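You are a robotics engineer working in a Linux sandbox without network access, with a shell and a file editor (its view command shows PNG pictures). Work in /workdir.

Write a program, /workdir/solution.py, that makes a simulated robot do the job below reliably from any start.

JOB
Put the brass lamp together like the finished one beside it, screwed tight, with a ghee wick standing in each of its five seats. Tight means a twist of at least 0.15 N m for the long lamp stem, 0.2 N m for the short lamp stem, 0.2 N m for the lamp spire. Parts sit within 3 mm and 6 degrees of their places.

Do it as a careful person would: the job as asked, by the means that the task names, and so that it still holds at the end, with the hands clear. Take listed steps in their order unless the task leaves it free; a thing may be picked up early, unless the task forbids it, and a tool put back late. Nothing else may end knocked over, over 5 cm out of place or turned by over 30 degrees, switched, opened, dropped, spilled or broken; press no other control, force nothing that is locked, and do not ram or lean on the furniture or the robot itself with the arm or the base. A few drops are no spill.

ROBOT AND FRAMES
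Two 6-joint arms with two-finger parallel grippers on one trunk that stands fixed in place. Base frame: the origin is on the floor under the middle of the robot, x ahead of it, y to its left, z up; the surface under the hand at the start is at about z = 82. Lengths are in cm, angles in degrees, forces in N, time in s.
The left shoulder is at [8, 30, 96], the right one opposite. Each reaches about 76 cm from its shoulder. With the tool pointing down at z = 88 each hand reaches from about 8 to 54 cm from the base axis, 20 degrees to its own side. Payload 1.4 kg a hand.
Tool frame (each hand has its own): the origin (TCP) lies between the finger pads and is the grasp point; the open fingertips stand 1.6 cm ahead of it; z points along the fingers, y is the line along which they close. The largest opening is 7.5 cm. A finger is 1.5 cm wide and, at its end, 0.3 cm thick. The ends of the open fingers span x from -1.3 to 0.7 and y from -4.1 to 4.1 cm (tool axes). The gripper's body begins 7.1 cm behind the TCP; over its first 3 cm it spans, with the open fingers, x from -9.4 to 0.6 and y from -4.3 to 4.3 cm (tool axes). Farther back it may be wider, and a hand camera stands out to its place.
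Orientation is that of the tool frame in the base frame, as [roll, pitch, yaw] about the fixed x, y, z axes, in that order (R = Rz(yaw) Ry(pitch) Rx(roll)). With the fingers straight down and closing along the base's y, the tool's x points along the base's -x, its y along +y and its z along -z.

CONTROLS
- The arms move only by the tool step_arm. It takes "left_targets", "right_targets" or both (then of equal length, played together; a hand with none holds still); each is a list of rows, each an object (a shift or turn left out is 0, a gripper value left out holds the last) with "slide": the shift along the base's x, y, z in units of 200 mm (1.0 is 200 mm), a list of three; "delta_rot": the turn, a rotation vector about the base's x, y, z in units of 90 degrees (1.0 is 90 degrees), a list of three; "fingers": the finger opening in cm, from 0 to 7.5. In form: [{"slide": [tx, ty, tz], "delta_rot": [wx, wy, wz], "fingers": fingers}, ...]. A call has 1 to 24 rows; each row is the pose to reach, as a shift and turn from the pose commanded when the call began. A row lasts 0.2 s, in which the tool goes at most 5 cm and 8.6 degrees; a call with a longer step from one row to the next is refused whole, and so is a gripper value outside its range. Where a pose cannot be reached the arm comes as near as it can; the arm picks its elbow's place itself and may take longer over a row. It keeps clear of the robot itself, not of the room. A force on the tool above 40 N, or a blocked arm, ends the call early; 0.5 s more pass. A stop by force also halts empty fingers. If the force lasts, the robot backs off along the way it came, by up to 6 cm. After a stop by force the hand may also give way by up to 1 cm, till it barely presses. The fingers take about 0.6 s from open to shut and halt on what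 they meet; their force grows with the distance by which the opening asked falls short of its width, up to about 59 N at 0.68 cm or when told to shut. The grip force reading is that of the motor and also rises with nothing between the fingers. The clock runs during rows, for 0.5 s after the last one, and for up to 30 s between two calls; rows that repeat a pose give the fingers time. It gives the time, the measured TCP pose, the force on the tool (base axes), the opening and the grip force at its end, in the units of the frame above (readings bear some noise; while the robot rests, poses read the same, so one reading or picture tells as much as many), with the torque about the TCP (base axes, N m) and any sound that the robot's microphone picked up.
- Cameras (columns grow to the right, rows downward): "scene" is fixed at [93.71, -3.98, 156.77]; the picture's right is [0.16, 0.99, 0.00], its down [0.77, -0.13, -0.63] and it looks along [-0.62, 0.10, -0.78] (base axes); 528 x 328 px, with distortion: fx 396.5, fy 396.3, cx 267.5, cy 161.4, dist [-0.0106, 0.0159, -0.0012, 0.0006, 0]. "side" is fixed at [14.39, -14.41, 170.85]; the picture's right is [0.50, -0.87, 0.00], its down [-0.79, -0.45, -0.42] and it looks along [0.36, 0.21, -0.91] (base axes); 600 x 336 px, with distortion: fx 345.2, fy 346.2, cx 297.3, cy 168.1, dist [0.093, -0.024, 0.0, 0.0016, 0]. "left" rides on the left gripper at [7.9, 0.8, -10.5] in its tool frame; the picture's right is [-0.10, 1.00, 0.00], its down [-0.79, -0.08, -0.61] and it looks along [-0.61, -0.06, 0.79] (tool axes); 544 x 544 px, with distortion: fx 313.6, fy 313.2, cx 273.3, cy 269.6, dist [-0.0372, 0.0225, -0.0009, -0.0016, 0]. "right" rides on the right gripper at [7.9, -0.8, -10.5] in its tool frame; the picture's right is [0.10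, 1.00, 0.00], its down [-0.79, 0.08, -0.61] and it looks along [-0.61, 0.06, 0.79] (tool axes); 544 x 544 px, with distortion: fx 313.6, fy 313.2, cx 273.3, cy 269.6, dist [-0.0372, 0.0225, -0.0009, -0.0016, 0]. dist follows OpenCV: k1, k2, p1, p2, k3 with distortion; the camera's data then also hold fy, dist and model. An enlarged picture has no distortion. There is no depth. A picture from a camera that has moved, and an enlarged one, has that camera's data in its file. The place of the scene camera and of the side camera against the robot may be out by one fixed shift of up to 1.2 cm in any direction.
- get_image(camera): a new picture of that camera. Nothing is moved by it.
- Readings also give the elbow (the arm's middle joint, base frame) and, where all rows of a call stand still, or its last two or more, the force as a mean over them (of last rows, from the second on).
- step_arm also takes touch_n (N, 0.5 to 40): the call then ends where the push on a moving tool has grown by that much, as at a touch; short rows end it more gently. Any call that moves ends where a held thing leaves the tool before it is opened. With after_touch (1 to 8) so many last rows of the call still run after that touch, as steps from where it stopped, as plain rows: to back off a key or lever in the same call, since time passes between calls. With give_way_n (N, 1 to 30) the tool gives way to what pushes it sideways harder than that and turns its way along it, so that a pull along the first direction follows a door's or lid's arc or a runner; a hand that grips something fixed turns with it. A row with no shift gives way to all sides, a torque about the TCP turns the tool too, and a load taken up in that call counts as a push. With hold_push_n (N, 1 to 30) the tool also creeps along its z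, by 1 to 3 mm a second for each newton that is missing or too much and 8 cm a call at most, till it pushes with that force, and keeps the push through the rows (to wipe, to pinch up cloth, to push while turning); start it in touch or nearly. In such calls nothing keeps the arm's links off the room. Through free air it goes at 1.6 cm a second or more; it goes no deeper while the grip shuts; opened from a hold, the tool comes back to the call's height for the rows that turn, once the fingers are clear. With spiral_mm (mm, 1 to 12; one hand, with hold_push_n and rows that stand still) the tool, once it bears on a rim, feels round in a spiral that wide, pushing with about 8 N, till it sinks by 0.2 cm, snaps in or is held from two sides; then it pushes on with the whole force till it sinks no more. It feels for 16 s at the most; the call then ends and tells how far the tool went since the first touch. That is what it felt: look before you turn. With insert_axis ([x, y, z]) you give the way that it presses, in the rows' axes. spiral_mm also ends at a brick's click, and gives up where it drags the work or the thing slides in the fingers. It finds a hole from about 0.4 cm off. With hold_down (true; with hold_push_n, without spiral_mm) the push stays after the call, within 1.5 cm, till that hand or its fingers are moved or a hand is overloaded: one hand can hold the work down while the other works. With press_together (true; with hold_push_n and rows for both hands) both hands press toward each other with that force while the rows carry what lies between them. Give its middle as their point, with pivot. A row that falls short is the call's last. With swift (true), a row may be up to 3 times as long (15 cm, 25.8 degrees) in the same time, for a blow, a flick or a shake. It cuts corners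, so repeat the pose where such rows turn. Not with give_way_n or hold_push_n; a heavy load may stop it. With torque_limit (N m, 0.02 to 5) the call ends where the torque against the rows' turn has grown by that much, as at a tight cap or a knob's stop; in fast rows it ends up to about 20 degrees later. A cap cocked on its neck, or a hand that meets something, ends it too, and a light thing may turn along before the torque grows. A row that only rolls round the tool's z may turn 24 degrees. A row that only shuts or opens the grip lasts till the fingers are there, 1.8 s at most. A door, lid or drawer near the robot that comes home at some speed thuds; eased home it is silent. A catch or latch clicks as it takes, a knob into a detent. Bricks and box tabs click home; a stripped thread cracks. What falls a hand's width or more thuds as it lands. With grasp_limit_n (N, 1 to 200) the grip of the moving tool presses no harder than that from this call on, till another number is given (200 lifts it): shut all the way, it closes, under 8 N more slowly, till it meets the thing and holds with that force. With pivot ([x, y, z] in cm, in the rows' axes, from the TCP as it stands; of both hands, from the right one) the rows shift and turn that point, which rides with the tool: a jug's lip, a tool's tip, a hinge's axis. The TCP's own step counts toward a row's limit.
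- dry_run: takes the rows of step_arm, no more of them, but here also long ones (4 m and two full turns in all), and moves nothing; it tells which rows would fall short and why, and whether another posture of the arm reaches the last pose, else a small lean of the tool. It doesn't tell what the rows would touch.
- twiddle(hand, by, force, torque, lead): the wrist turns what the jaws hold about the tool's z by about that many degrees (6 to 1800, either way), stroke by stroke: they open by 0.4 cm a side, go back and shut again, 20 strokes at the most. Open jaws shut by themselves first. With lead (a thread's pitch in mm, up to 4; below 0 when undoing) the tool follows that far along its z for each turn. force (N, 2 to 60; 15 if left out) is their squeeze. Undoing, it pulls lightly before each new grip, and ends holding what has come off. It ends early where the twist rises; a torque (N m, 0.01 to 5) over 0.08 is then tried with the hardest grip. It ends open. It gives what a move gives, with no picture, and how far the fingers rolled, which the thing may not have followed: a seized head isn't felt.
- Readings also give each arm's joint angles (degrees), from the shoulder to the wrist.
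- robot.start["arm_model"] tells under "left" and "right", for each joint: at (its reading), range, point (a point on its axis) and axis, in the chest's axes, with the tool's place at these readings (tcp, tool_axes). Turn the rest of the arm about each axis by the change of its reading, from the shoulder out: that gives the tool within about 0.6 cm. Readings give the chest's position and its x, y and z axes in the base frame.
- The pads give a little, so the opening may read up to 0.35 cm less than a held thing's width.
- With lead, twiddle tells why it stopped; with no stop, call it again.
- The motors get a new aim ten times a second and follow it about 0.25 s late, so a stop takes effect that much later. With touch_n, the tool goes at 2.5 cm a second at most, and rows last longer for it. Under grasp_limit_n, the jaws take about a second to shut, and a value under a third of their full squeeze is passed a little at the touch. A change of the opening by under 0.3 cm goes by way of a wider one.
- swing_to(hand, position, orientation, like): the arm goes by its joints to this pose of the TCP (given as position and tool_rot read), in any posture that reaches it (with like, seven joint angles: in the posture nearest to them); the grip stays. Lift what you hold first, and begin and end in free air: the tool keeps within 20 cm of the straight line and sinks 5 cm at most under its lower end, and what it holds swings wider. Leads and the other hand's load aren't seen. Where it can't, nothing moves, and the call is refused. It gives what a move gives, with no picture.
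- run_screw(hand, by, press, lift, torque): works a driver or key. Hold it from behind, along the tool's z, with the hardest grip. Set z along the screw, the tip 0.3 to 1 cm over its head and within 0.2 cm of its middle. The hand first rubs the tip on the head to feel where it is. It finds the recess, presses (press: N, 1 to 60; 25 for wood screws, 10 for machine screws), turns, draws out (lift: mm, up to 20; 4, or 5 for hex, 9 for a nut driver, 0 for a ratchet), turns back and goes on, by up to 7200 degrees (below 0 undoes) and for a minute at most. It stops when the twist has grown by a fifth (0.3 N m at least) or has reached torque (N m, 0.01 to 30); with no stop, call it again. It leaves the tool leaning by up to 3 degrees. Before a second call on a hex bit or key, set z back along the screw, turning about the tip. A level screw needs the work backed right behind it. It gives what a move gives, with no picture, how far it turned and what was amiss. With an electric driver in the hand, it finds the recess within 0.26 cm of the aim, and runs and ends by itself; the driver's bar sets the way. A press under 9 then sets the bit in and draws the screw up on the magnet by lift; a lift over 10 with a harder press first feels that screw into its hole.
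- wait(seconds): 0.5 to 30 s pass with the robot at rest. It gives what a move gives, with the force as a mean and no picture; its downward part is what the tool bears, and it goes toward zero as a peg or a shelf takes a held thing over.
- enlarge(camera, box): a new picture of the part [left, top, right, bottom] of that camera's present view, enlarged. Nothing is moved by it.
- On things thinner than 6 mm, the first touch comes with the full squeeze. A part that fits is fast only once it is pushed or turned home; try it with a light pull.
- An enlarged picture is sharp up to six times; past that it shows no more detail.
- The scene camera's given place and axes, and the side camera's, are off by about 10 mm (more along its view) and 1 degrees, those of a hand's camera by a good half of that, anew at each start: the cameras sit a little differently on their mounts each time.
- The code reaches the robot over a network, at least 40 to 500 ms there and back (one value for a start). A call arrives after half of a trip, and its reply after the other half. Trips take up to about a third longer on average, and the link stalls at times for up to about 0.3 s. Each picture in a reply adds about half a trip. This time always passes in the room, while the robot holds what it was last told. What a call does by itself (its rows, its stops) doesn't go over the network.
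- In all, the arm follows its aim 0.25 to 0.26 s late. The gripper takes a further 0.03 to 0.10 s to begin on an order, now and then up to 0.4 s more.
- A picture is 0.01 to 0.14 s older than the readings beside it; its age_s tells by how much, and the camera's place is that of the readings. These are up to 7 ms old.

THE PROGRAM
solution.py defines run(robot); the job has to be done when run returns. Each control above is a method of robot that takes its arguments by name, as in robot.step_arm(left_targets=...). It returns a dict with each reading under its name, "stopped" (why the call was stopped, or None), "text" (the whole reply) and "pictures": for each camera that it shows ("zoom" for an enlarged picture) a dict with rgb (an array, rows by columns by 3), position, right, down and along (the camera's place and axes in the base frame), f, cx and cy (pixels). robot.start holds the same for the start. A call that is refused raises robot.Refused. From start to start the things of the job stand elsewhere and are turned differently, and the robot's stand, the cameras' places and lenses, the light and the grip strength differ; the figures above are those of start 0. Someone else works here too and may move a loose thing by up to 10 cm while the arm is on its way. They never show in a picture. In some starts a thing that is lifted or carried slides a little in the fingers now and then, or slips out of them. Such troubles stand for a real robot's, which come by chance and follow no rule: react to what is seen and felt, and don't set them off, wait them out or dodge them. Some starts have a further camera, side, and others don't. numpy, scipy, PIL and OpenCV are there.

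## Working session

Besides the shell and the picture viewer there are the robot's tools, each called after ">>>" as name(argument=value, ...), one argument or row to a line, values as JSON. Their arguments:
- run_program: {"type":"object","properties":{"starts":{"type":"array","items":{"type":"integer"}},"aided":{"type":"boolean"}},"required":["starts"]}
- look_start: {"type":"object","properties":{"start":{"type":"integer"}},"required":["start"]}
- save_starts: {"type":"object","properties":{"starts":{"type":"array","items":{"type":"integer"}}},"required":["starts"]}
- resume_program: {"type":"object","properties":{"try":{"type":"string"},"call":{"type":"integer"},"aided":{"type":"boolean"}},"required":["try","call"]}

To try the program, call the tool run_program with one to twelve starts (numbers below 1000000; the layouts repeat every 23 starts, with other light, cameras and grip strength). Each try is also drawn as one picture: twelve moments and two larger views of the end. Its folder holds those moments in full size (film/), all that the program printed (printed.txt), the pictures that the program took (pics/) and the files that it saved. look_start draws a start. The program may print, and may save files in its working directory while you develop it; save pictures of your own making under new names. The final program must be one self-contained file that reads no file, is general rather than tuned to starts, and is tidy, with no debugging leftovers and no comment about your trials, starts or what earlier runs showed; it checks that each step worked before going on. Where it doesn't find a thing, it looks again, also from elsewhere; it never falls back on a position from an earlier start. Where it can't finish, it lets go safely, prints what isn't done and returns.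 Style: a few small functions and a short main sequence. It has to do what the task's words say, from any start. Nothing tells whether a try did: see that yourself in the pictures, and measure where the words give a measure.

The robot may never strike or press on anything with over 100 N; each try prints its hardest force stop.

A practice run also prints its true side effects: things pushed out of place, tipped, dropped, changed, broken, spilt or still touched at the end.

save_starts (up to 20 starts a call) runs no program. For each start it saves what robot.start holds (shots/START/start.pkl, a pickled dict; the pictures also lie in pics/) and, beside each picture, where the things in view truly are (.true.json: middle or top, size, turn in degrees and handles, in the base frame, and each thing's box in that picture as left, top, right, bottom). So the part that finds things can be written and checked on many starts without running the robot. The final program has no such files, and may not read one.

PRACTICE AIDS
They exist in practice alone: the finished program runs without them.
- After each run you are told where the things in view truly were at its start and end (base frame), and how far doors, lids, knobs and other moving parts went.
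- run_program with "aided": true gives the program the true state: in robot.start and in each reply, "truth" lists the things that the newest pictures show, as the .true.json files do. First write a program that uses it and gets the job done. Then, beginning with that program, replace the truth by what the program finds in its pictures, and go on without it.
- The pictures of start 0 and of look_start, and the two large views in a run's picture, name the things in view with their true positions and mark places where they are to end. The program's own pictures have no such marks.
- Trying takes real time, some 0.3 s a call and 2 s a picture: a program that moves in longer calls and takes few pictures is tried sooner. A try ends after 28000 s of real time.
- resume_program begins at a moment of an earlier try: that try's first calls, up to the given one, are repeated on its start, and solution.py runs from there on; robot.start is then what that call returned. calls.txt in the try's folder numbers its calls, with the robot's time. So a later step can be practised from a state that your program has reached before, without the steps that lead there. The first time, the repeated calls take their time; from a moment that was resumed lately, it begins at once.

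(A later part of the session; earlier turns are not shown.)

```bash
cd /workdir; ls; ls dev dev/src runs; wc -l dev/src/*.py dev/*.py; cat dev/build.sh; cat dev/src/a_geometry.py dev/src/b_parts.py
```

```text
dev
pics
runs
shots
solution.py
start0
tab.py
dev:
__pycache__
build.sh
dbg.py
exp1.py
exp2.py
exp3.py
exp4.py
fitk.py
geom_old.py
lib0.py
mont.py
prof.json
prof_new.json
reach.py
rect.py
src
t1.py
t2.py
t3.py
t4.py
t5.py
t6.py
t7.py
v0.py

dev/src:
a_geometry.py
b_parts.py
c_vision.py
d_arm.py
e_scene.py
f_find.py

runs:
002_start1
004_start6
005_start6
006_start0
006_start13
007_start14
007_start36
008_start14
009_start14
010_start14
011_start14
012_start14
013_start24
013_start26
013_start27
013_start28
013_start29
013_start32
013_start35
013_start39
013_start40
013_start42
013_start44
013_start45
  226 dev/src/a_geometry.py
   48 dev/src/b_parts.py
  167 dev/src/c_vision.py
  154 dev/src/d_arm.py
  148 dev/src/e_scene.py
  172 dev/src/f_find.py
   76 dev/dbg.py
   29 dev/exp1.py
   46 dev/exp2.py
   20 dev/exp3.py
   11 dev/exp4.py
   21 dev/fitk.py
  166 dev/geom_old.py
   74 dev/lib0.py
   10 dev/mont.py
   10 dev/reach.py
   28 dev/rect.py
    9 dev/t1.py
   13 dev/t2.py
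   16 dev/t3.py
   87 dev/t4.py
   26 dev/t5.py
   61 dev/t6.py
   34 dev/t7.py
  140 dev/v0.py
 1792 total
#!/bin/bash
cd /workdir/dev; cat src/[a-z]_*.py "$@" > /workdir/solution.py; python3 -c "import sys; sys.path.insert(0,'/workdir'); import solution"
import copy
import functools
import itertools

import cv2
import numpy as np
from scipy.optimize import least_squares
from scipy.spatial import ConvexHull, cKDTree
from scipy.spatial.transform import Rotation

UP = np.array([0.0, 0.0, 1.0])


# ---------------------------------------------------------------- geometry (cm, degrees)

def norm(v):
    return np.linalg.norm(v, axis=-1)


def unit(v):
    return v / np.maximum(norm(v), 1e-9)[..., None]


def dot(a, b):
    return np.einsum("...i,...i->...", a, b)


def turn(vector):
    return Rotation.from_rotvec(vector, degrees=True).as_matrix()


def turn_vector(matrix):
    return Rotation.from_matrix(matrix).as_rotvec(degrees=True)


def turn_between(a, b):
    """The shortest turn, as a vector, that takes direction a to direction b."""
    axis = np.cross(a, b)
    return unit(axis) * np.degrees(np.arctan2(norm(axis), a @ b))


def bearing(v):
    return np.degrees(np.arctan2(v[1], v[0]))


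def pose(place=(0, 0, 0), axes=np.eye(3)):
    T = np.eye(4)
    T[:3, :3], T[:3, 3] = axes, place
    return T


def inverse(T):
    return pose(-T[:3, 3] @ T[:3, :3], T[:3, :3].T)


def outer(T, points):
    return np.asarray(points, float) @ T[:3, :3].T + T[:3, 3]


def inner(T, points):
    return (points - T[:3, 3]) @ T[:3, :3]


def moved(T, shift=(0, 0, 0), by=(0, 0, 0), about=None):
    """Pose T turned about a point (its own origin by default), then shifted."""
    about = T[:3, 3] if about is None else about
    R = turn(by)
    return pose(about + R @ (T[:3, 3] - about) + shift, R @ T[:3, :3])


def difference(goal, T):
    return goal[:3, 3] - T[:3, 3], turn_vector(goal[:3, :3] @ T[:3, :3].T)


def ring(r, z, angles):
    return np.stack(np.broadcast_arrays(r * np.cos(angles), r * np.sin(angles), z), -1)


def joined(rows):
    return tuple(np.concatenate(column) for column in zip(*rows))


class Lathe:
    """A turned solid, given by its (radius, height) profile with the material on the left."""

    def __init__(self, *profile):
        self.profile = np.array(profile, float)
        self.start, self.span = self.profile[:-1], np.diff(self.profile, axis=0)
        self.normal = unit(self.span[:, ::-1] * [1, -1])
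        counts = np.ceil(norm(self.span) / 0.16).astype(int)
        self.band = np.repeat(np.arange(len(counts)), counts)
        share = np.concatenate([(np.arange(n) + 0.5) / n for n in counts])
        self.flank = self.start[self.band] + share[:, None] * self.span[self.band]
        counts = np.minimum(self.start[:, 0] * 36, 120).astype(int)
        self.corner = np.repeat(np.arange(len(counts)), counts)
        self.angle = np.concatenate([np.linspace(0, 2 * np.pi, n, endpoint=False) for n in counts])
        self.skin = np.vstack([ring(r, z, np.linspace(0, 2 * np.pi, 2 + int(7 * r))) for r, z in
                               [*self.start, *self.flank[::7]]])

    def flank_edges(self, eye):
        (r, z), (nr, nz) = self.flank.T, self.normal[self.band].T
        cosine = (nr * r + nz * (z - eye[2])) / (nr * norm(eye[:2]) + 1e-9)
        seen = np.tile(np.flatnonzero(abs(cosine) < 0.97), 2)
        sign = np.repeat([1, -1], len(seen) // 2)
        angle = np.arctan2(eye[1], eye[0]) + sign * np.arccos(cosine[seen])
        return ring(r[seen], z[seen], angle), ring(nr[seen], nz[seen], angle), np.ones(len(seen), bool)

    def corner_edges(self, eye):
        points = ring(*self.start[self.corner].T, self.angle)
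        before, after = self.normal[self.corner - 1], self.normal[self.corner]
        facing = [dot(ring(*n.T, self.angle), eye - points) > 0 for n in (before, after)]
        convex = before[:, 0] * after[:, 1] > before[:, 1] * after[:, 0]
        rim = (facing[0] != facing[1]) & convex
        seen = rim | (facing[0] & facing[1] & (dot(before, after) < 0.72))
        across = unit(np.cross(ring(1, 0, self.angle + np.pi / 2), eye - points))
        across *= np.where(dot(across, ring(*(before + after).T, self.angle)) < 0, -1, 1)[:, None]
        return points[seen], across[seen], rim[seen]

    def edges(self, eye):
        """Edge points as seen from eye, their outward directions, and which lie on a silhouette."""
        return joined([self.flank_edges(eye), self.corner_edges(eye)])

    def hides(self, points, eye):
        p, d = points, unit(eye - points)
        nr, nz = self.normal.T
        level = dot(self.normal, self.start) - nz * p[:, 2:]
        a = nr ** 2 * (1 - d[:, 2:] ** 2) - (nz * d[:, 2:]) ** 2 + 1e-12
        b = nr ** 2 * dot(p[:, :2], d[:, :2])[:, None] + level * nz * d[:, 2:]
        c = nr ** 2 * dot(p[:, :2], p[:, :2])[:, None] - level ** 2
        root = np.sqrt(np.maximum(b * b - a * c, 0))
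        t = np.stack([-b - root, -b + root]) / a
        hit = p[:, None] + t[..., None] * d[:, None]
        off = np.stack([np.hypot(hit[..., 0], hit[..., 1]), hit[..., 2]], -1) - self.start
        share = dot(off, self.span) / dot(self.span, self.span)
        real = (abs(dot(off, self.normal)) < 1e-3) & (abs(share - 0.5) <= 0.5)
        return (real & (t > 0.12) & (t < norm(eye - points)[:, None])).any((0, 2))


class Block:
    """A convex solid, given by its corners; its edges are not looked for."""

    def __init__(self, corners):
        self.skin = np.array(corners, float)
        self.planes = np.unique(ConvexHull(self.skin).equations.round(5), axis=0)

    def edges(self, eye):
        return np.zeros((0, 3)), np.zeros((0, 3)), np.zeros(0, bool)

    def distance(self, points):
        return (points @ self.planes[:, :3].T + self.planes[:, 3]).max(-1)

    def hides(self, points, eye):
        height = points @ self.planes[:, :3].T + self.planes[:, 3]
        slope = (eye - points) @ self.planes[:, :3].T + 1e-12
        enter = np.where(slope < 0, -height / slope, 0).max(1)
        leave = np.where(slope > 0, -height / slope, 1).min(1)
        return np.maximum(enter, 0) < np.minimum(leave, 1)


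class Wire:
    """A thin edge through the given points; outward is away from inside, which is yellower if golden."""

    def __init__(self, points, inside, golden=True):
        points = np.array(points, float)
        length = np.r_[0, np.cumsum(norm(np.diff(points, axis=0)))]
        self.skin = np.stack([np.interp(np.arange(0, length[-1], 0.15), length, x) for x in points.T], 1)
        self.along, self.inside, self.golden = np.gradient(self.skin, axis=0), np.array(inside, float), golden

    def edges(self, eye):
        across = unit(np.cross(self.along, eye - self.skin))
        across *= np.sign(dot(across, self.skin - self.inside).sum())
        return self.skin, across, np.full(len(across), self.golden)

    def hides(self, points, eye):
        return np.zeros(len(points), bool)


def box(xs, ys, zs):
    return Block(list(itertools.product(xs, ys, zs)))


class Thing:
    """A rigid thing at pose T, made of (solid, offset) pieces."""

    def __init__(self, kind, T, pieces=None):
        self.kind, self.T, self.pieces = kind, T, pieces or PIECES[kind]

    @property
    def place(self):
        return self.T[:3, 3]

    @property
    def axis(self):
        return self.T[:3, 2]

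    @property
    def tilt(self):
        return norm(turn_between(self.axis, UP))

    def at(self, height):
        return self.place + height * self.axis

    def skin(self):
        return outer(self.T, np.vstack([solid.skin + offset for solid, offset in self.pieces]))

    def edges(self, eye):
        rows = [(offset, *solid.edges(inner(self.T, eye) - offset)) for solid, offset in self.pieces]
        points, across, rim = joined([(p + offset, a, r) for offset, p, a, r in rows])
        return outer(self.T, points), across @ self.T[:3, :3].T, rim

    def hides(self, points, eye):
        points, eye = inner(self.T, points), inner(self.T, eye)
        rays, hidden = unit(points - eye), np.zeros(len(points), bool)
        for solid, offset in self.pieces:
            middle, radius = bounds(solid)
            toward = middle + offset - eye
            near = ~hidden & (toward @ toward - (rays @ toward) ** 2 < radius ** 2)
            if near.any():
                hidden[near] = solid.hides(points[near] - offset, eye - offset)
        return hidden


@functools.cache
def bounds(solid):
    middle = (solid.skin.min(0) + solid.skin.max(0)) / 2
    return middle, norm(solid.skin - middle).max() + 0.1


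# ---------------------------------------------------------------- the parts

COUNTER, BOARD_THICKNESS, BOARD_HALF = 82.0, 0.9, np.array([14.0, 12.5])
ORIGIN = np.zeros(3)
SEATS = ring(4.62, 0.62, np.radians(np.arange(0, 360, 72)))
SPOUT = np.arange(-13, 14.0)
SHAPES = {
    "foot": Lathe((0, 0), (5.58, 0), (5.58, .31), (5.2, .4), (5.1, .83), (3.41, 1.28), (3.27, 1.61),
                  (2.04, 2.1), (1.55, 2.8), (1.68, 2.95), (1.58, 3.14), (.38, 3.14), (.38, 4.15),
                  (.24, 4.4), (0, 4.4)),
    "long stem": Lathe((0, 0), (1.47, 0), (1.47, .3), (1.15, .86), (1.27, 1.23), (1.69, 1.81), (1.81, 2.31),
                       (1.86, 2.84), (1.77, 3.2), (1.28, 4.09), (1.04, 4.78), (.93, 5.63), (1.31, 5.92),
                       (.97, 6.6), (1.4, 6.97), (.37, 6.97), (.37, 9.51), (.24, 9.7), (0, 9.7)),
    "collar": Lathe((.5, 0), (1.53, 0), (2.55, .33), (2.65, .58), (2.59, 1.11), (1.34, 1.5), (.59, 1.5), (.5, 0)),
    "short stem": Lathe((0, 0), (1.37, 0), (1.37, .31), (1.04, .72), (1.27, 1.45), (1.26, 2.73), (.97, 3.54),
                        (1.17, 4.14), (1.44, 4.46), (1.8, 4.71), (.39, 4.71), (.39, 8.28), (.23, 8.6), (0, 8.6)),
    "dish": Lathe((.43, 0), (4.19, 0), (6.35, .65), (6.92, 1.65), (6.59, 1.65), (6.01, .65), (1.23, .65),
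                  (1.23, 2.6), (.43, 2.6), (.43, 0)),
    "spire": Lathe((0, 0), (1.24, 0), (1.24, .32), (.88, .69), (1.36, 1.45), (1.52, 2.04), (1.52, 2.88),
                   (1.35, 3.27), (.83, 4.08), (.57, 4.58), (.73, 5.05), (.65, 5.3), (.39, 5.8), (.09, 7), (0, 7)),
    "wick": Lathe((0, 0), (1.07, 0), (1.07, 1.32), (.39, 1.97), (.3, 1.97), (.1, 3.3), (0, 3.3)),
    "seat": Lathe((1.46, 0), (1.36, .33), (1.27, 0), (1.46, 0)),
}
PIECES = {kind: [(shape, ORIGIN)] for kind, shape in SHAPES.items()}
PIECES["dish"] += [(SHAPES["seat"], seat) for seat in SEATS]
PIECES["dish"] += [(Wire(ring(6.92 + 1.38 * np.exp(-(SPOUT / 6.3) ** 2), 1.68, np.radians(SPOUT + a)), (0, 0, 1.68)),
                    ORIGIN) for a in range(0, 360, 72)]
CORNERS = BOARD_HALF * [(1, 1), (-1, 1), (-1, -1), (1, -1), (1, 1)]
PIECES["board"] = [(Wire(np.c_[CORNERS, [z] * 5], BOARD_THICKNESS / 2 * UP), ORIGIN) for z in (0, BOARD_THICKNESS)]
PIECES["board"] += [(box(*CORNERS[::2].T, (0, BOARD_THICKNESS)), ORIGIN)]

# Height of each part's underside in the lamp, from the bottom up.
LEVEL = {"foot": 0.0, "long stem": 3.2, "collar": 10.22, "short stem": 11.74, "dish": 16.56, "spire": 19.18}
# Where the fingers take each part: height above its underside, and its width there.
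GRIP = {"long stem": (2.7, 3.8), "collar": (0.85, 5.4), "short stem": (2.15, 2.6), "dish": (2.0, 2.5),
        "spire": (2.45, 3.1), "wick": (1.0, 2.2)}
# How many there are of each kind, and the tilts at which one can come to rest.
COUNT = {"finished lamp": 1, **dict.fromkeys(LEVEL, 1), "wick": 5}
TILTS = {"long stem": (0, 97), "short stem": (0, 84), "spire": (0, 85, 109), "wick": (0, 30, 90, 117)}


def lamp_pieces(kinds):
    return [(solid, offset + LEVEL[kind] * UP) for kind in kinds for solid, offset in PIECES[kind]]


PIECES["finished lamp"] = lamp_pieces(LEVEL) + [(SHAPES["wick"], seat + LEVEL["dish"] * UP) for seat in SEATS]
```

```bash
cd /workdir; cat dev/src/c_vision.py dev/src/d_arm.py
```

```text
# ---------------------------------------------------------------- fitting shapes to pictures

class Camera:
    def __init__(self, T):
        self.T = T


def given_pose(picture):
    axes = np.array([picture[key] for key in ("right", "down", "along")]).T
    return pose(picture["position"], Rotation.from_matrix(axes).as_matrix())


def sample(image, pixels):
    rows = np.array_split(pixels.astype(np.float32).reshape(len(pixels), -1, 2), 1 + len(pixels) // 30000)
    values = np.concatenate([cv2.remap(image, part, None, cv2.INTER_LINEAR) for part in rows])
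    return values.reshape(pixels.shape[:-1] + image.shape[2:])


class View:
    """A picture without distortion, its camera, and the robot's links that may hide things in it."""

    def __init__(self, picture, camera, links=()):
        self.camera, self.links, self.rgb = camera, list(links), picture["rgb"]
        self.f, self.centre = picture["f"], np.array([picture["cx"], picture["cy"]])
        self.size, self.fields = np.array(self.rgb.shape[1::-1]), {}
        if "dist" in picture:
            lens, ideal = (np.array([[self.f, 0, self.centre[0]], [0, fy, self.centre[1]], [0, 0, 1]])
                           for fy in (picture["fy"], self.f))
            grid = cv2.initUndistortRectifyMap(lens, np.array(picture["dist"], float), None, ideal,
                                               self.rgb.shape[1::-1], cv2.CV_32FC1)
            self.rgb = cv2.remap(self.rgb, *grid, cv2.INTER_CUBIC, borderMode=cv2.BORDER_REPLICATE)
        r, g, b = cv2.GaussianBlur(self.rgb.astype(np.float32), (0, 0), 0.9).transpose(2, 0, 1)
        yellow, red = (g - b) / (r + 25), (r - g) / (r + 25)
        self.gold = np.clip((yellow - np.maximum(0.8 * red, 0.08) + np.maximum(yellow - 0.3, 0) - 0.04) / 0.24, 0, 1)
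        self.tone = np.dstack([0.2 * (r + g + b), 0.5 * (r + g) - b, r - g])
        self.slopes = [cv2.Sobel(self.tone, -1, *order, scale=1 / 8) for order in ((1, 0), (0, 1))]

    @property
    def eye(self):
        return self.camera.T[:3, 3]

    def project(self, points):
        p = inner(self.camera.T, points)
        return self.centre + self.f * p[..., :2] / np.maximum(p[..., 2:], 0.1)

    def shows(self, points, things=()):
        pixels = self.project(points)
        seen = ((pixels > 3) & (pixels < self.size - 4)).all(1)
        for thing in [*self.links, *things]:
            if seen.any():
                seen[seen] = ~thing.hides(points[seen], self.eye)
        return seen

    def edges(self, thing, others=()):
        """The thing's edge points in sight; their outward directions in space and in pixels a cm."""
        points, across, rim = thing.edges(self.eye)
        seen = self.shows(points + 0.015 * across, {thing, *others})
        points, across = points[seen], across[seen]
        return points, across, (self.project(points + 0.01 * across) - self.project(points)) * 100, rim[seen]

    def outline(self, thing):
        """Some points of the thing's silhouette, in the picture or not, and their outward directions in it."""
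        points, across, rim = thing.edges(self.eye)
        some = np.flatnonzero(rim)[::1 + rim.sum() // 150]
        some = some[~thing.hides(points[some] + 0.015 * across[some], self.eye)]
        return points[some], self.project(points[some] + 0.01 * across[some]) - self.project(points[some])

    def is_golden(self, points):
        return sample(cv2.dilate(self.gold, np.ones((9, 9))), self.project(points)) > 0.5

    def field(self, blur):
        """Blurred maps of the edges' direction and of the way in which the picture turns golden."""
        if blur not in self.fields:
            gx, gy = self.slopes
            xx, yy, xy = dot(gx, gx), dot(gy, gy), dot(gx, gy)
            lines = cv2.GaussianBlur(np.dstack([xx - yy, 2 * xy]) / (xx + yy + 9)[..., None], (0, 0), blur)
            rise = np.dstack(np.gradient(cv2.GaussianBlur(self.gold, (0, 0), blur))[::-1]) * blur * 2.5
            self.fields[blur] = np.dstack([lines, rise / np.sqrt(dot(rise, rise) + 0.15)[..., None]])
        return self.fields[blur]

    def agreement(self, points, outward, rim, blur):
        """How well each of many placings of the same edge points suits the picture, point by point."""
        x, y = unit(outward).T
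        return dot(sample(self.field(blur), self.project(points)), np.c_[x * x - y * y, 2 * x * y, -x * rim, -y * rim])

    def offsets(self, points, outward, rim, reach):
        """Pixels from each edge point to the best edge within reach, and how clear that edge is."""
        steps, across = np.arange(-reach - 1, reach + 2), unit(outward)[:, None, None]
        along = across[..., ::-1] * [1, -1]
        grid = self.project(points)[:, None, None] + steps[:, None, None] * across + np.c_[[-1.5, 0, 1.5]] * along
        slope = np.stack([sample(s, grid).mean(2) for s in self.slopes], -1)
        crossing = dot(slope, across)
        strength = norm(crossing)
        value = np.maximum(strength - norm(dot(slope, along)) - 0.5 * rim[:, None] * crossing[..., 1], 0)
        peak = (strength[:, 1:-1] >= strength[:, :-2]) & (strength[:, 1:-1] > strength[:, 2:])
        score = peak * (value / (value + 6) * np.exp(-0.5 * (steps / reach) ** 2))[:, 1:-1]
        rows, best = np.arange(len(points)), score.argmax(1)
        a, b, c = (strength[rows, best + k] for k in range(3))
        return steps[best + 1] + np.clip(0.5 * (a - c) / np.minimum(a - 2 * b + c, -1e-6), -0.5, 0.5), score[rows, best]


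def search(views, things, mover, spread, blurs=(8, 8, 6, 4, 3, 2), others=()):
    """Coarse fit: moves a thing or a camera, within spread (shift, turn), to where the outlines agree best."""
    rng, spread = np.random.default_rng(0), np.array(spread, float)
    start, best, cover = mover.T, np.zeros(6), np.eye(6)
    for blur in blurs:
        trials = np.vstack([best, rng.multivariate_normal(best, cover, 1200)])
        poses = np.tile(start, (len(trials), 1, 1))
        poses[:, :3, :3] = turn((trials * spread)[:, 3:]) @ start[:3, :3]
        poses[:, :3, 3] += (trials * spread)[:, :3]
        change = poses @ inverse(mover.T) if mover in things else mover.T @ np.linalg.inv(poses)
        scores = [np.zeros((len(trials), 1))]
        for view in views:
            points, _, outward, rim = joined([view.edges(thing, others) for thing in things])
            some = rng.permutation(np.flatnonzero(rim | ~rim.any()))[:300]
            if len(some):
                placed = points[some] @ change[:, :3, :3].transpose(0, 2, 1) + change[:, None, :3, 3]
                scores.append(view.agreement(placed, outward[some], rim[some], blur))
        top = trials[np.argsort(0.002 * dot(trials, trials) - np.hstack(scores).mean(1))[:30]]
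        best, cover = top[:5].mean(0), 1.2 * np.cov(top.T) + 4e-4 * np.eye(6)
        mover.T = moved(start, *np.split(best * spread, 2))


def refine(views, things, free, reaches=(6, 4, 3, 2, 2), others=()):
    """Fine fit of everything in free, a dict from thing or camera to its spread (shift, turn)."""
    spread = np.maximum(np.concatenate(list(free.values())), 1e-4)
    total = np.zeros(len(spread))
    for reach in reaches:
        normal, pull = np.diag(spread ** -2.0), -total / spread ** 2
        for view, thing in itertools.product(views, things):
            if thing not in free and view.camera not in free:
                continue
            points, across, outward, rim = view.edges(thing, [*things, *others])
            if len(points) < 8:
                continue
            off, clear = view.offsets(points, outward, rim, reach)
            weight = clear / (1 + (off / (0.35 * reach)) ** 2) * np.where(rim, 1, 0.5) / reach ** 2
            slope = np.hstack([((mover is thing) - (mover is view.camera)) * norm(outward)[:, None]
                               * np.c_[across, np.radians(np.cross(points - mover.T[:3, 3], across))] for mover in free])
            normal += slope.T @ (slope * weight[:, None])
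            pull += slope.T @ (off * weight)
        step = np.linalg.solve(normal, pull)
        total += step
        for mover, change in zip(free, step.reshape(-1, 2, 3)):
            mover.T = moved(mover.T, *change)


def hits(views, thing, others=()):
    """For each point of the thing's outline that is in sight, whether it lies on an edge."""
    found = [np.zeros(0, bool)]
    for view in views:
        points, _, outward, rim = view.edges(thing, others)
        if rim.any():
            off, clear = view.offsets(points[rim], outward[rim], rim[rim], 4)
            found.append((clear > 0.25) & (abs(off) < 0.9 + 0.035 * norm(outward[rim])))
    return np.concatenate(found)


def match(views, thing, others=()):
    found = hits(views, thing, others)
    return found.sum() / max(len(found), 25)


def spread(shift, tilt, lift=None, spin=0):
    return np.array([shift, shift, shift if lift is None else lift, tilt, tilt, spin], float)


# ---------------------------------------------------------------- the arms

JOINT_LOW, JOINT_HIGH = np.array([-140, -88, 28, -88, -88, -118]), np.array([140, 118, 172, 88, 88, 118])
JOINT_PLACES = [(0, 0, 0), (2, 0, 0), (0, 0, 26.4), (-6, 0, 24.5), (0, 0, 7.4), (0, 0, 0)]
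JOINT_AXES = np.array([(0, 0, 1), (0, 1, 0), (0, 1, 0), (0, 1, 0), (-1, 0, 0), (0, 0, 1)])
STIFFNESS = np.radians([80, 80, 80, 11, 11, 11])  # N m a degree
FRICTION_LAG = np.array([0.16, 0.5, 0.5, 0.35, 0.32, 0.25])
WRIST_TO_TOOL = np.array([4.4, 0, 16.63])
WIDE_OPEN = 7.5
FINGER_OUTLINE = np.array([(-4.6, 0, -4.1), (-2.1, 0, -0.3), (-0.6, 0, 1.5), (0.52, 0, 1.53), (0.57, 0.27, 1.54),
                           (0.58, 0.75, -1.18), (0.57, 1.42, -2.78), (0.67, 2.22, -4.96), (0.66, 2.51, -6.44)])
# Cross-sections of a finger: z, least x, thickness.
FINGER_SECTIONS = [(1.6, -0.6, 0.3), (-1.2, -2.7, 0.8), (-5.0, -5.4, 2.25), (-7.1, -9.4, 2.6)]
FINGERS = {side: [(Block([(x, side * y, z) for z, back, thick in pair for x in (back, 0.65) for y in (0, thick)]), ORIGIN)
                  for pair in itertools.pairwise(FINGER_SECTIONS)] for side in (1, -1)}
PALM = [(box((-9.4, 1.3), (-4.8, 4.8), (-10.3, -7.1)), ORIGIN), (box((-7.4, -1.4), (-3, 3), (-20, -10)), ORIGIN)]
LINKS = {1: box((-4, 4), (-4.5, 4.5), (0, 30)), 2: box((-9.5, 0), (-4, 4), (0, 28)), 3: box((-10, 3.5), (-4.5, 4.5), (-3, 11))}


def link_poses(q):
    """The poses of the six links and of the tool, from the shoulder."""
    steps = [pose(place, axes) for place, axes in zip(JOINT_PLACES, turn(JOINT_AXES * q[:, None]))]
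    return list(itertools.accumulate([*steps, pose(WRIST_TO_TOOL)], np.matmul))


def solve_joints(T):
    """Joint angles for a tool pose given from the shoulder; out of reach, the elbow comes out straight."""
    wrist, z = outer(T, -WRIST_TO_TOOL), T[:3, 2]
    out = unit(wrist * [1, 1, 0])
    side = np.array([-out[1], out[0], 0])
    hand = np.arctan2(z[2], z @ out)
    r, h = wrist @ out - 2 - 7.4 * np.cos(hand), wrist[2] - 7.4 * np.sin(hand)
    upper = np.arctan2(h, r) + np.arccos(min(1, (r * r + h * h + 60.71) / (52.8 * np.hypot(r, h))))
    fore = np.arctan2(h - 26.4 * np.sin(upper), r - 26.4 * np.cos(upper)) - np.arctan2(6, 24.5)
    return np.degrees([np.arctan2(out[1], out[0]), np.pi / 2 - upper, upper - fore, fore - hand,
                       np.arcsin(z @ side), np.arctan2(T[:3, 0] @ side, T[:3, 1] @ side)])


def leeway(q):
    return min((q - JOINT_LOW).min(), (JOINT_HIGH - q).min())


def tool_axes(heading, lean):
    """Fingers that point down, leaning by lean toward heading, and close level."""
    return turn(heading * UP) @ turn([0, 180 - lean, 0])


class Arm:
    """One arm, with what the pictures have told of the difference between its readings and the truth."""

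    def __init__(self, robot, name):
        self.robot, self.name, self.side = robot, name, 1 if name == "left" else -1
        self.shoulder, self.zeros, self.tip = pose((6, 30 * self.side, 96)), np.zeros(6), np.eye(4)
        self.load = self.hold = None
        self.note(robot.start)
        self.aim, self.lead, self.trim, self.lift = self.q, np.zeros(6), np.zeros(6), 0.0
        self.mount = Camera(inverse(self.T) @ given_pose(robot.start["pictures"][name]))
        lens = [(x, y, z) for x in (-1.4, 1.4) for y in (-1.4, 1.4) for z in (-2.6, 0.2)]
        stalk = [(x, 0.6 * self.side + y, z + dz) for x, z in ((-2, -13), (8, -12)) for y in (-.9, .9) for dz in (-1, 1)]
        self.housing = [(Block(outer(self.mount.T, lens)), ORIGIN), (Block(stalk), ORIGIN)]

    def note(self, reply):
        axes = Rotation.from_euler("xyz", reply[self.name + "_tool_rot"], degrees=True).as_matrix()
        self.q = solve_joints(pose(np.subtract(reply[self.name + "_position"], (6, 30 * self.side, 96)), axes))
        self.width = reply[self.name + "_width"]
        self.force, self.moment = (np.array(reply[self.name + key]) for key in ("_contact_force", "_moment"))
        if self.load:
            self.load.T = self.T @ self.hold

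    @property
    def T(self):
        return self.pose_at(self.q)

    def pose_at(self, q):
        return self.shoulder @ link_poses(q + self.zeros)[-1] @ self.tip

    def joints_for(self, T):
        return solve_joints(inverse(self.shoulder) @ T @ inverse(self.tip)) - self.zeros

    def heading_to(self, point):
        return bearing(point - self.shoulder[:3, 3])

    def links(self, q=None, width=None):
        """The two fingers, the palm, the camera and the arm's links."""
        poses = [self.shoulder @ T for T in link_poses((self.q if q is None else q) + self.zeros)]
        tool, half = poses[-1] @ self.tip, (self.width if width is None else width) / 2
        return ([Thing("finger", tool @ pose((0, side * half, 0)), FINGERS[side]) for side in FINGERS]
                + [Thing("palm", tool, PALM), Thing("camera", tool, self.housing)]
                + [Thing("link", poses[i], [(LINKS[i], ORIGIN)]) for i in LINKS])

    def calibrate(self, joints, views):
        """Fits the joints' zeros and the shoulder's pose to the hand's views taken at these joint angles."""
        sights = [(q, view.camera.T @ inverse(self.mount.T)) for q, view in zip(joints, views)]
        prior = np.array([0.7, 0.7, 0.7, 4, 4, 4, 2.5, 2.5, 1, 0.6, 0.6, 1.2])

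        def misfit(x):
            self.zeros, self.shoulder = x[:6], pose(x[6:9] + (6, 30 * self.side, 96), turn(x[9:]))
            errors = [np.concatenate(difference(T, self.pose_at(q))) / spread(0.1, 0.2, spin=0.2) for q, T in sights]
            return np.concatenate([x / prior, *errors])

        return abs(misfit(least_squares(misfit, np.zeros(12), loss="soft_l1", f_scale=2).x)).max()

    def sag(self, q):
        """By how much the soft joints must be led for the hand to push upward with self.lift newtons."""
        *links, tool = link_poses(q)
        levers = [np.cross(T[:3, :3] @ axis, (tool - T)[:3, 3])[2] for T, axis in zip(links, JOINT_AXES)]
        return self.lift * np.array(levers) / 100 / STIFFNESS

    def send(self, aims, width=None, **options):
        """Plays joint aims, one a row; gives the reason if the arm was stopped."""
        for first in range(0, len(aims), 24):
            rows, begin = [], link_poses(self.aim)[-1]
            for self.aim in aims[first:first + 24]:
                shift, by = difference(link_poses(self.aim)[-1], begin)
                rows.append({"slide": (shift / 20).tolist(), "delta_rot": (by / 90).tolist()})
            if width is not None:
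                rows[0]["fingers"] = float(np.clip(width, 0, WIDE_OPEN))
            reply = self.robot.step_arm(**{self.name + "_targets": rows}, **options)
            self.note(reply)
            if reply["stopped"]:
                self.aim, self.lead, self.trim = self.q, np.zeros(6), np.zeros(6)
                return reply["stopped"]
        self.lead = np.clip(self.aim - self.q - self.sag(self.q) - self.trim, -FRICTION_LAG, FRICTION_LAG)

    def follow(self, path, pace=1.0, exact=False, rest=0, **options):
        """Goes through joint angles, ahead of friction and load; if exact, also of what it now falls short by."""
        self.trim = exact * (self.aim - self.q - self.sag(self.q) - self.lead)
        aims, lead = [self.aim], self.lead
        for last, q in itertools.pairwise([self.q, *path]):
            lead = lead + np.clip(abs(q - last) / 0.15 - 0.3, 0, 1) * (np.sign(q - last) * FRICTION_LAG - lead)
            aim = q + self.sag(q) + self.trim + lead
            steps = itertools.pairwise(link_poses(between)[-1] for between in np.linspace(aims[-1], aim, 5))
            rate = max(max(norm(shift) / 3.5, norm(by) / 6.5) for shift, by in itertools.starmap(difference, steps))
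            aims += list(np.linspace(aims[-1], aim, 2 + int(4 * rate / pace))[1:])
        return self.send(aims[1:] + aims[-1:] * rest, **options)

    def glide(self, T, **options):
        """Goes straight to a pose."""
        start, (shift, by) = self.T, difference(T, self.T)
        shares = np.linspace(0, 1, 2 + int(max(norm(shift) / 1.5, norm(by) / 5.5)))[1:]
        return self.follow([self.joints_for(moved(start, s * shift, s * by)) for s in shares], **options)

    def settle(self, T, within=0.12, tries=4):
        for attempt in range(tries):
            shift, by = difference(T, self.T)
            if norm(shift) < within and norm(by) < 10 * within:
                break
            if stopped := self.glide(T, pace=0.3, exact=attempt > 0):
                return stopped

    def fingers(self, width, **options):
        return self.send([self.aim], width, **options)
```

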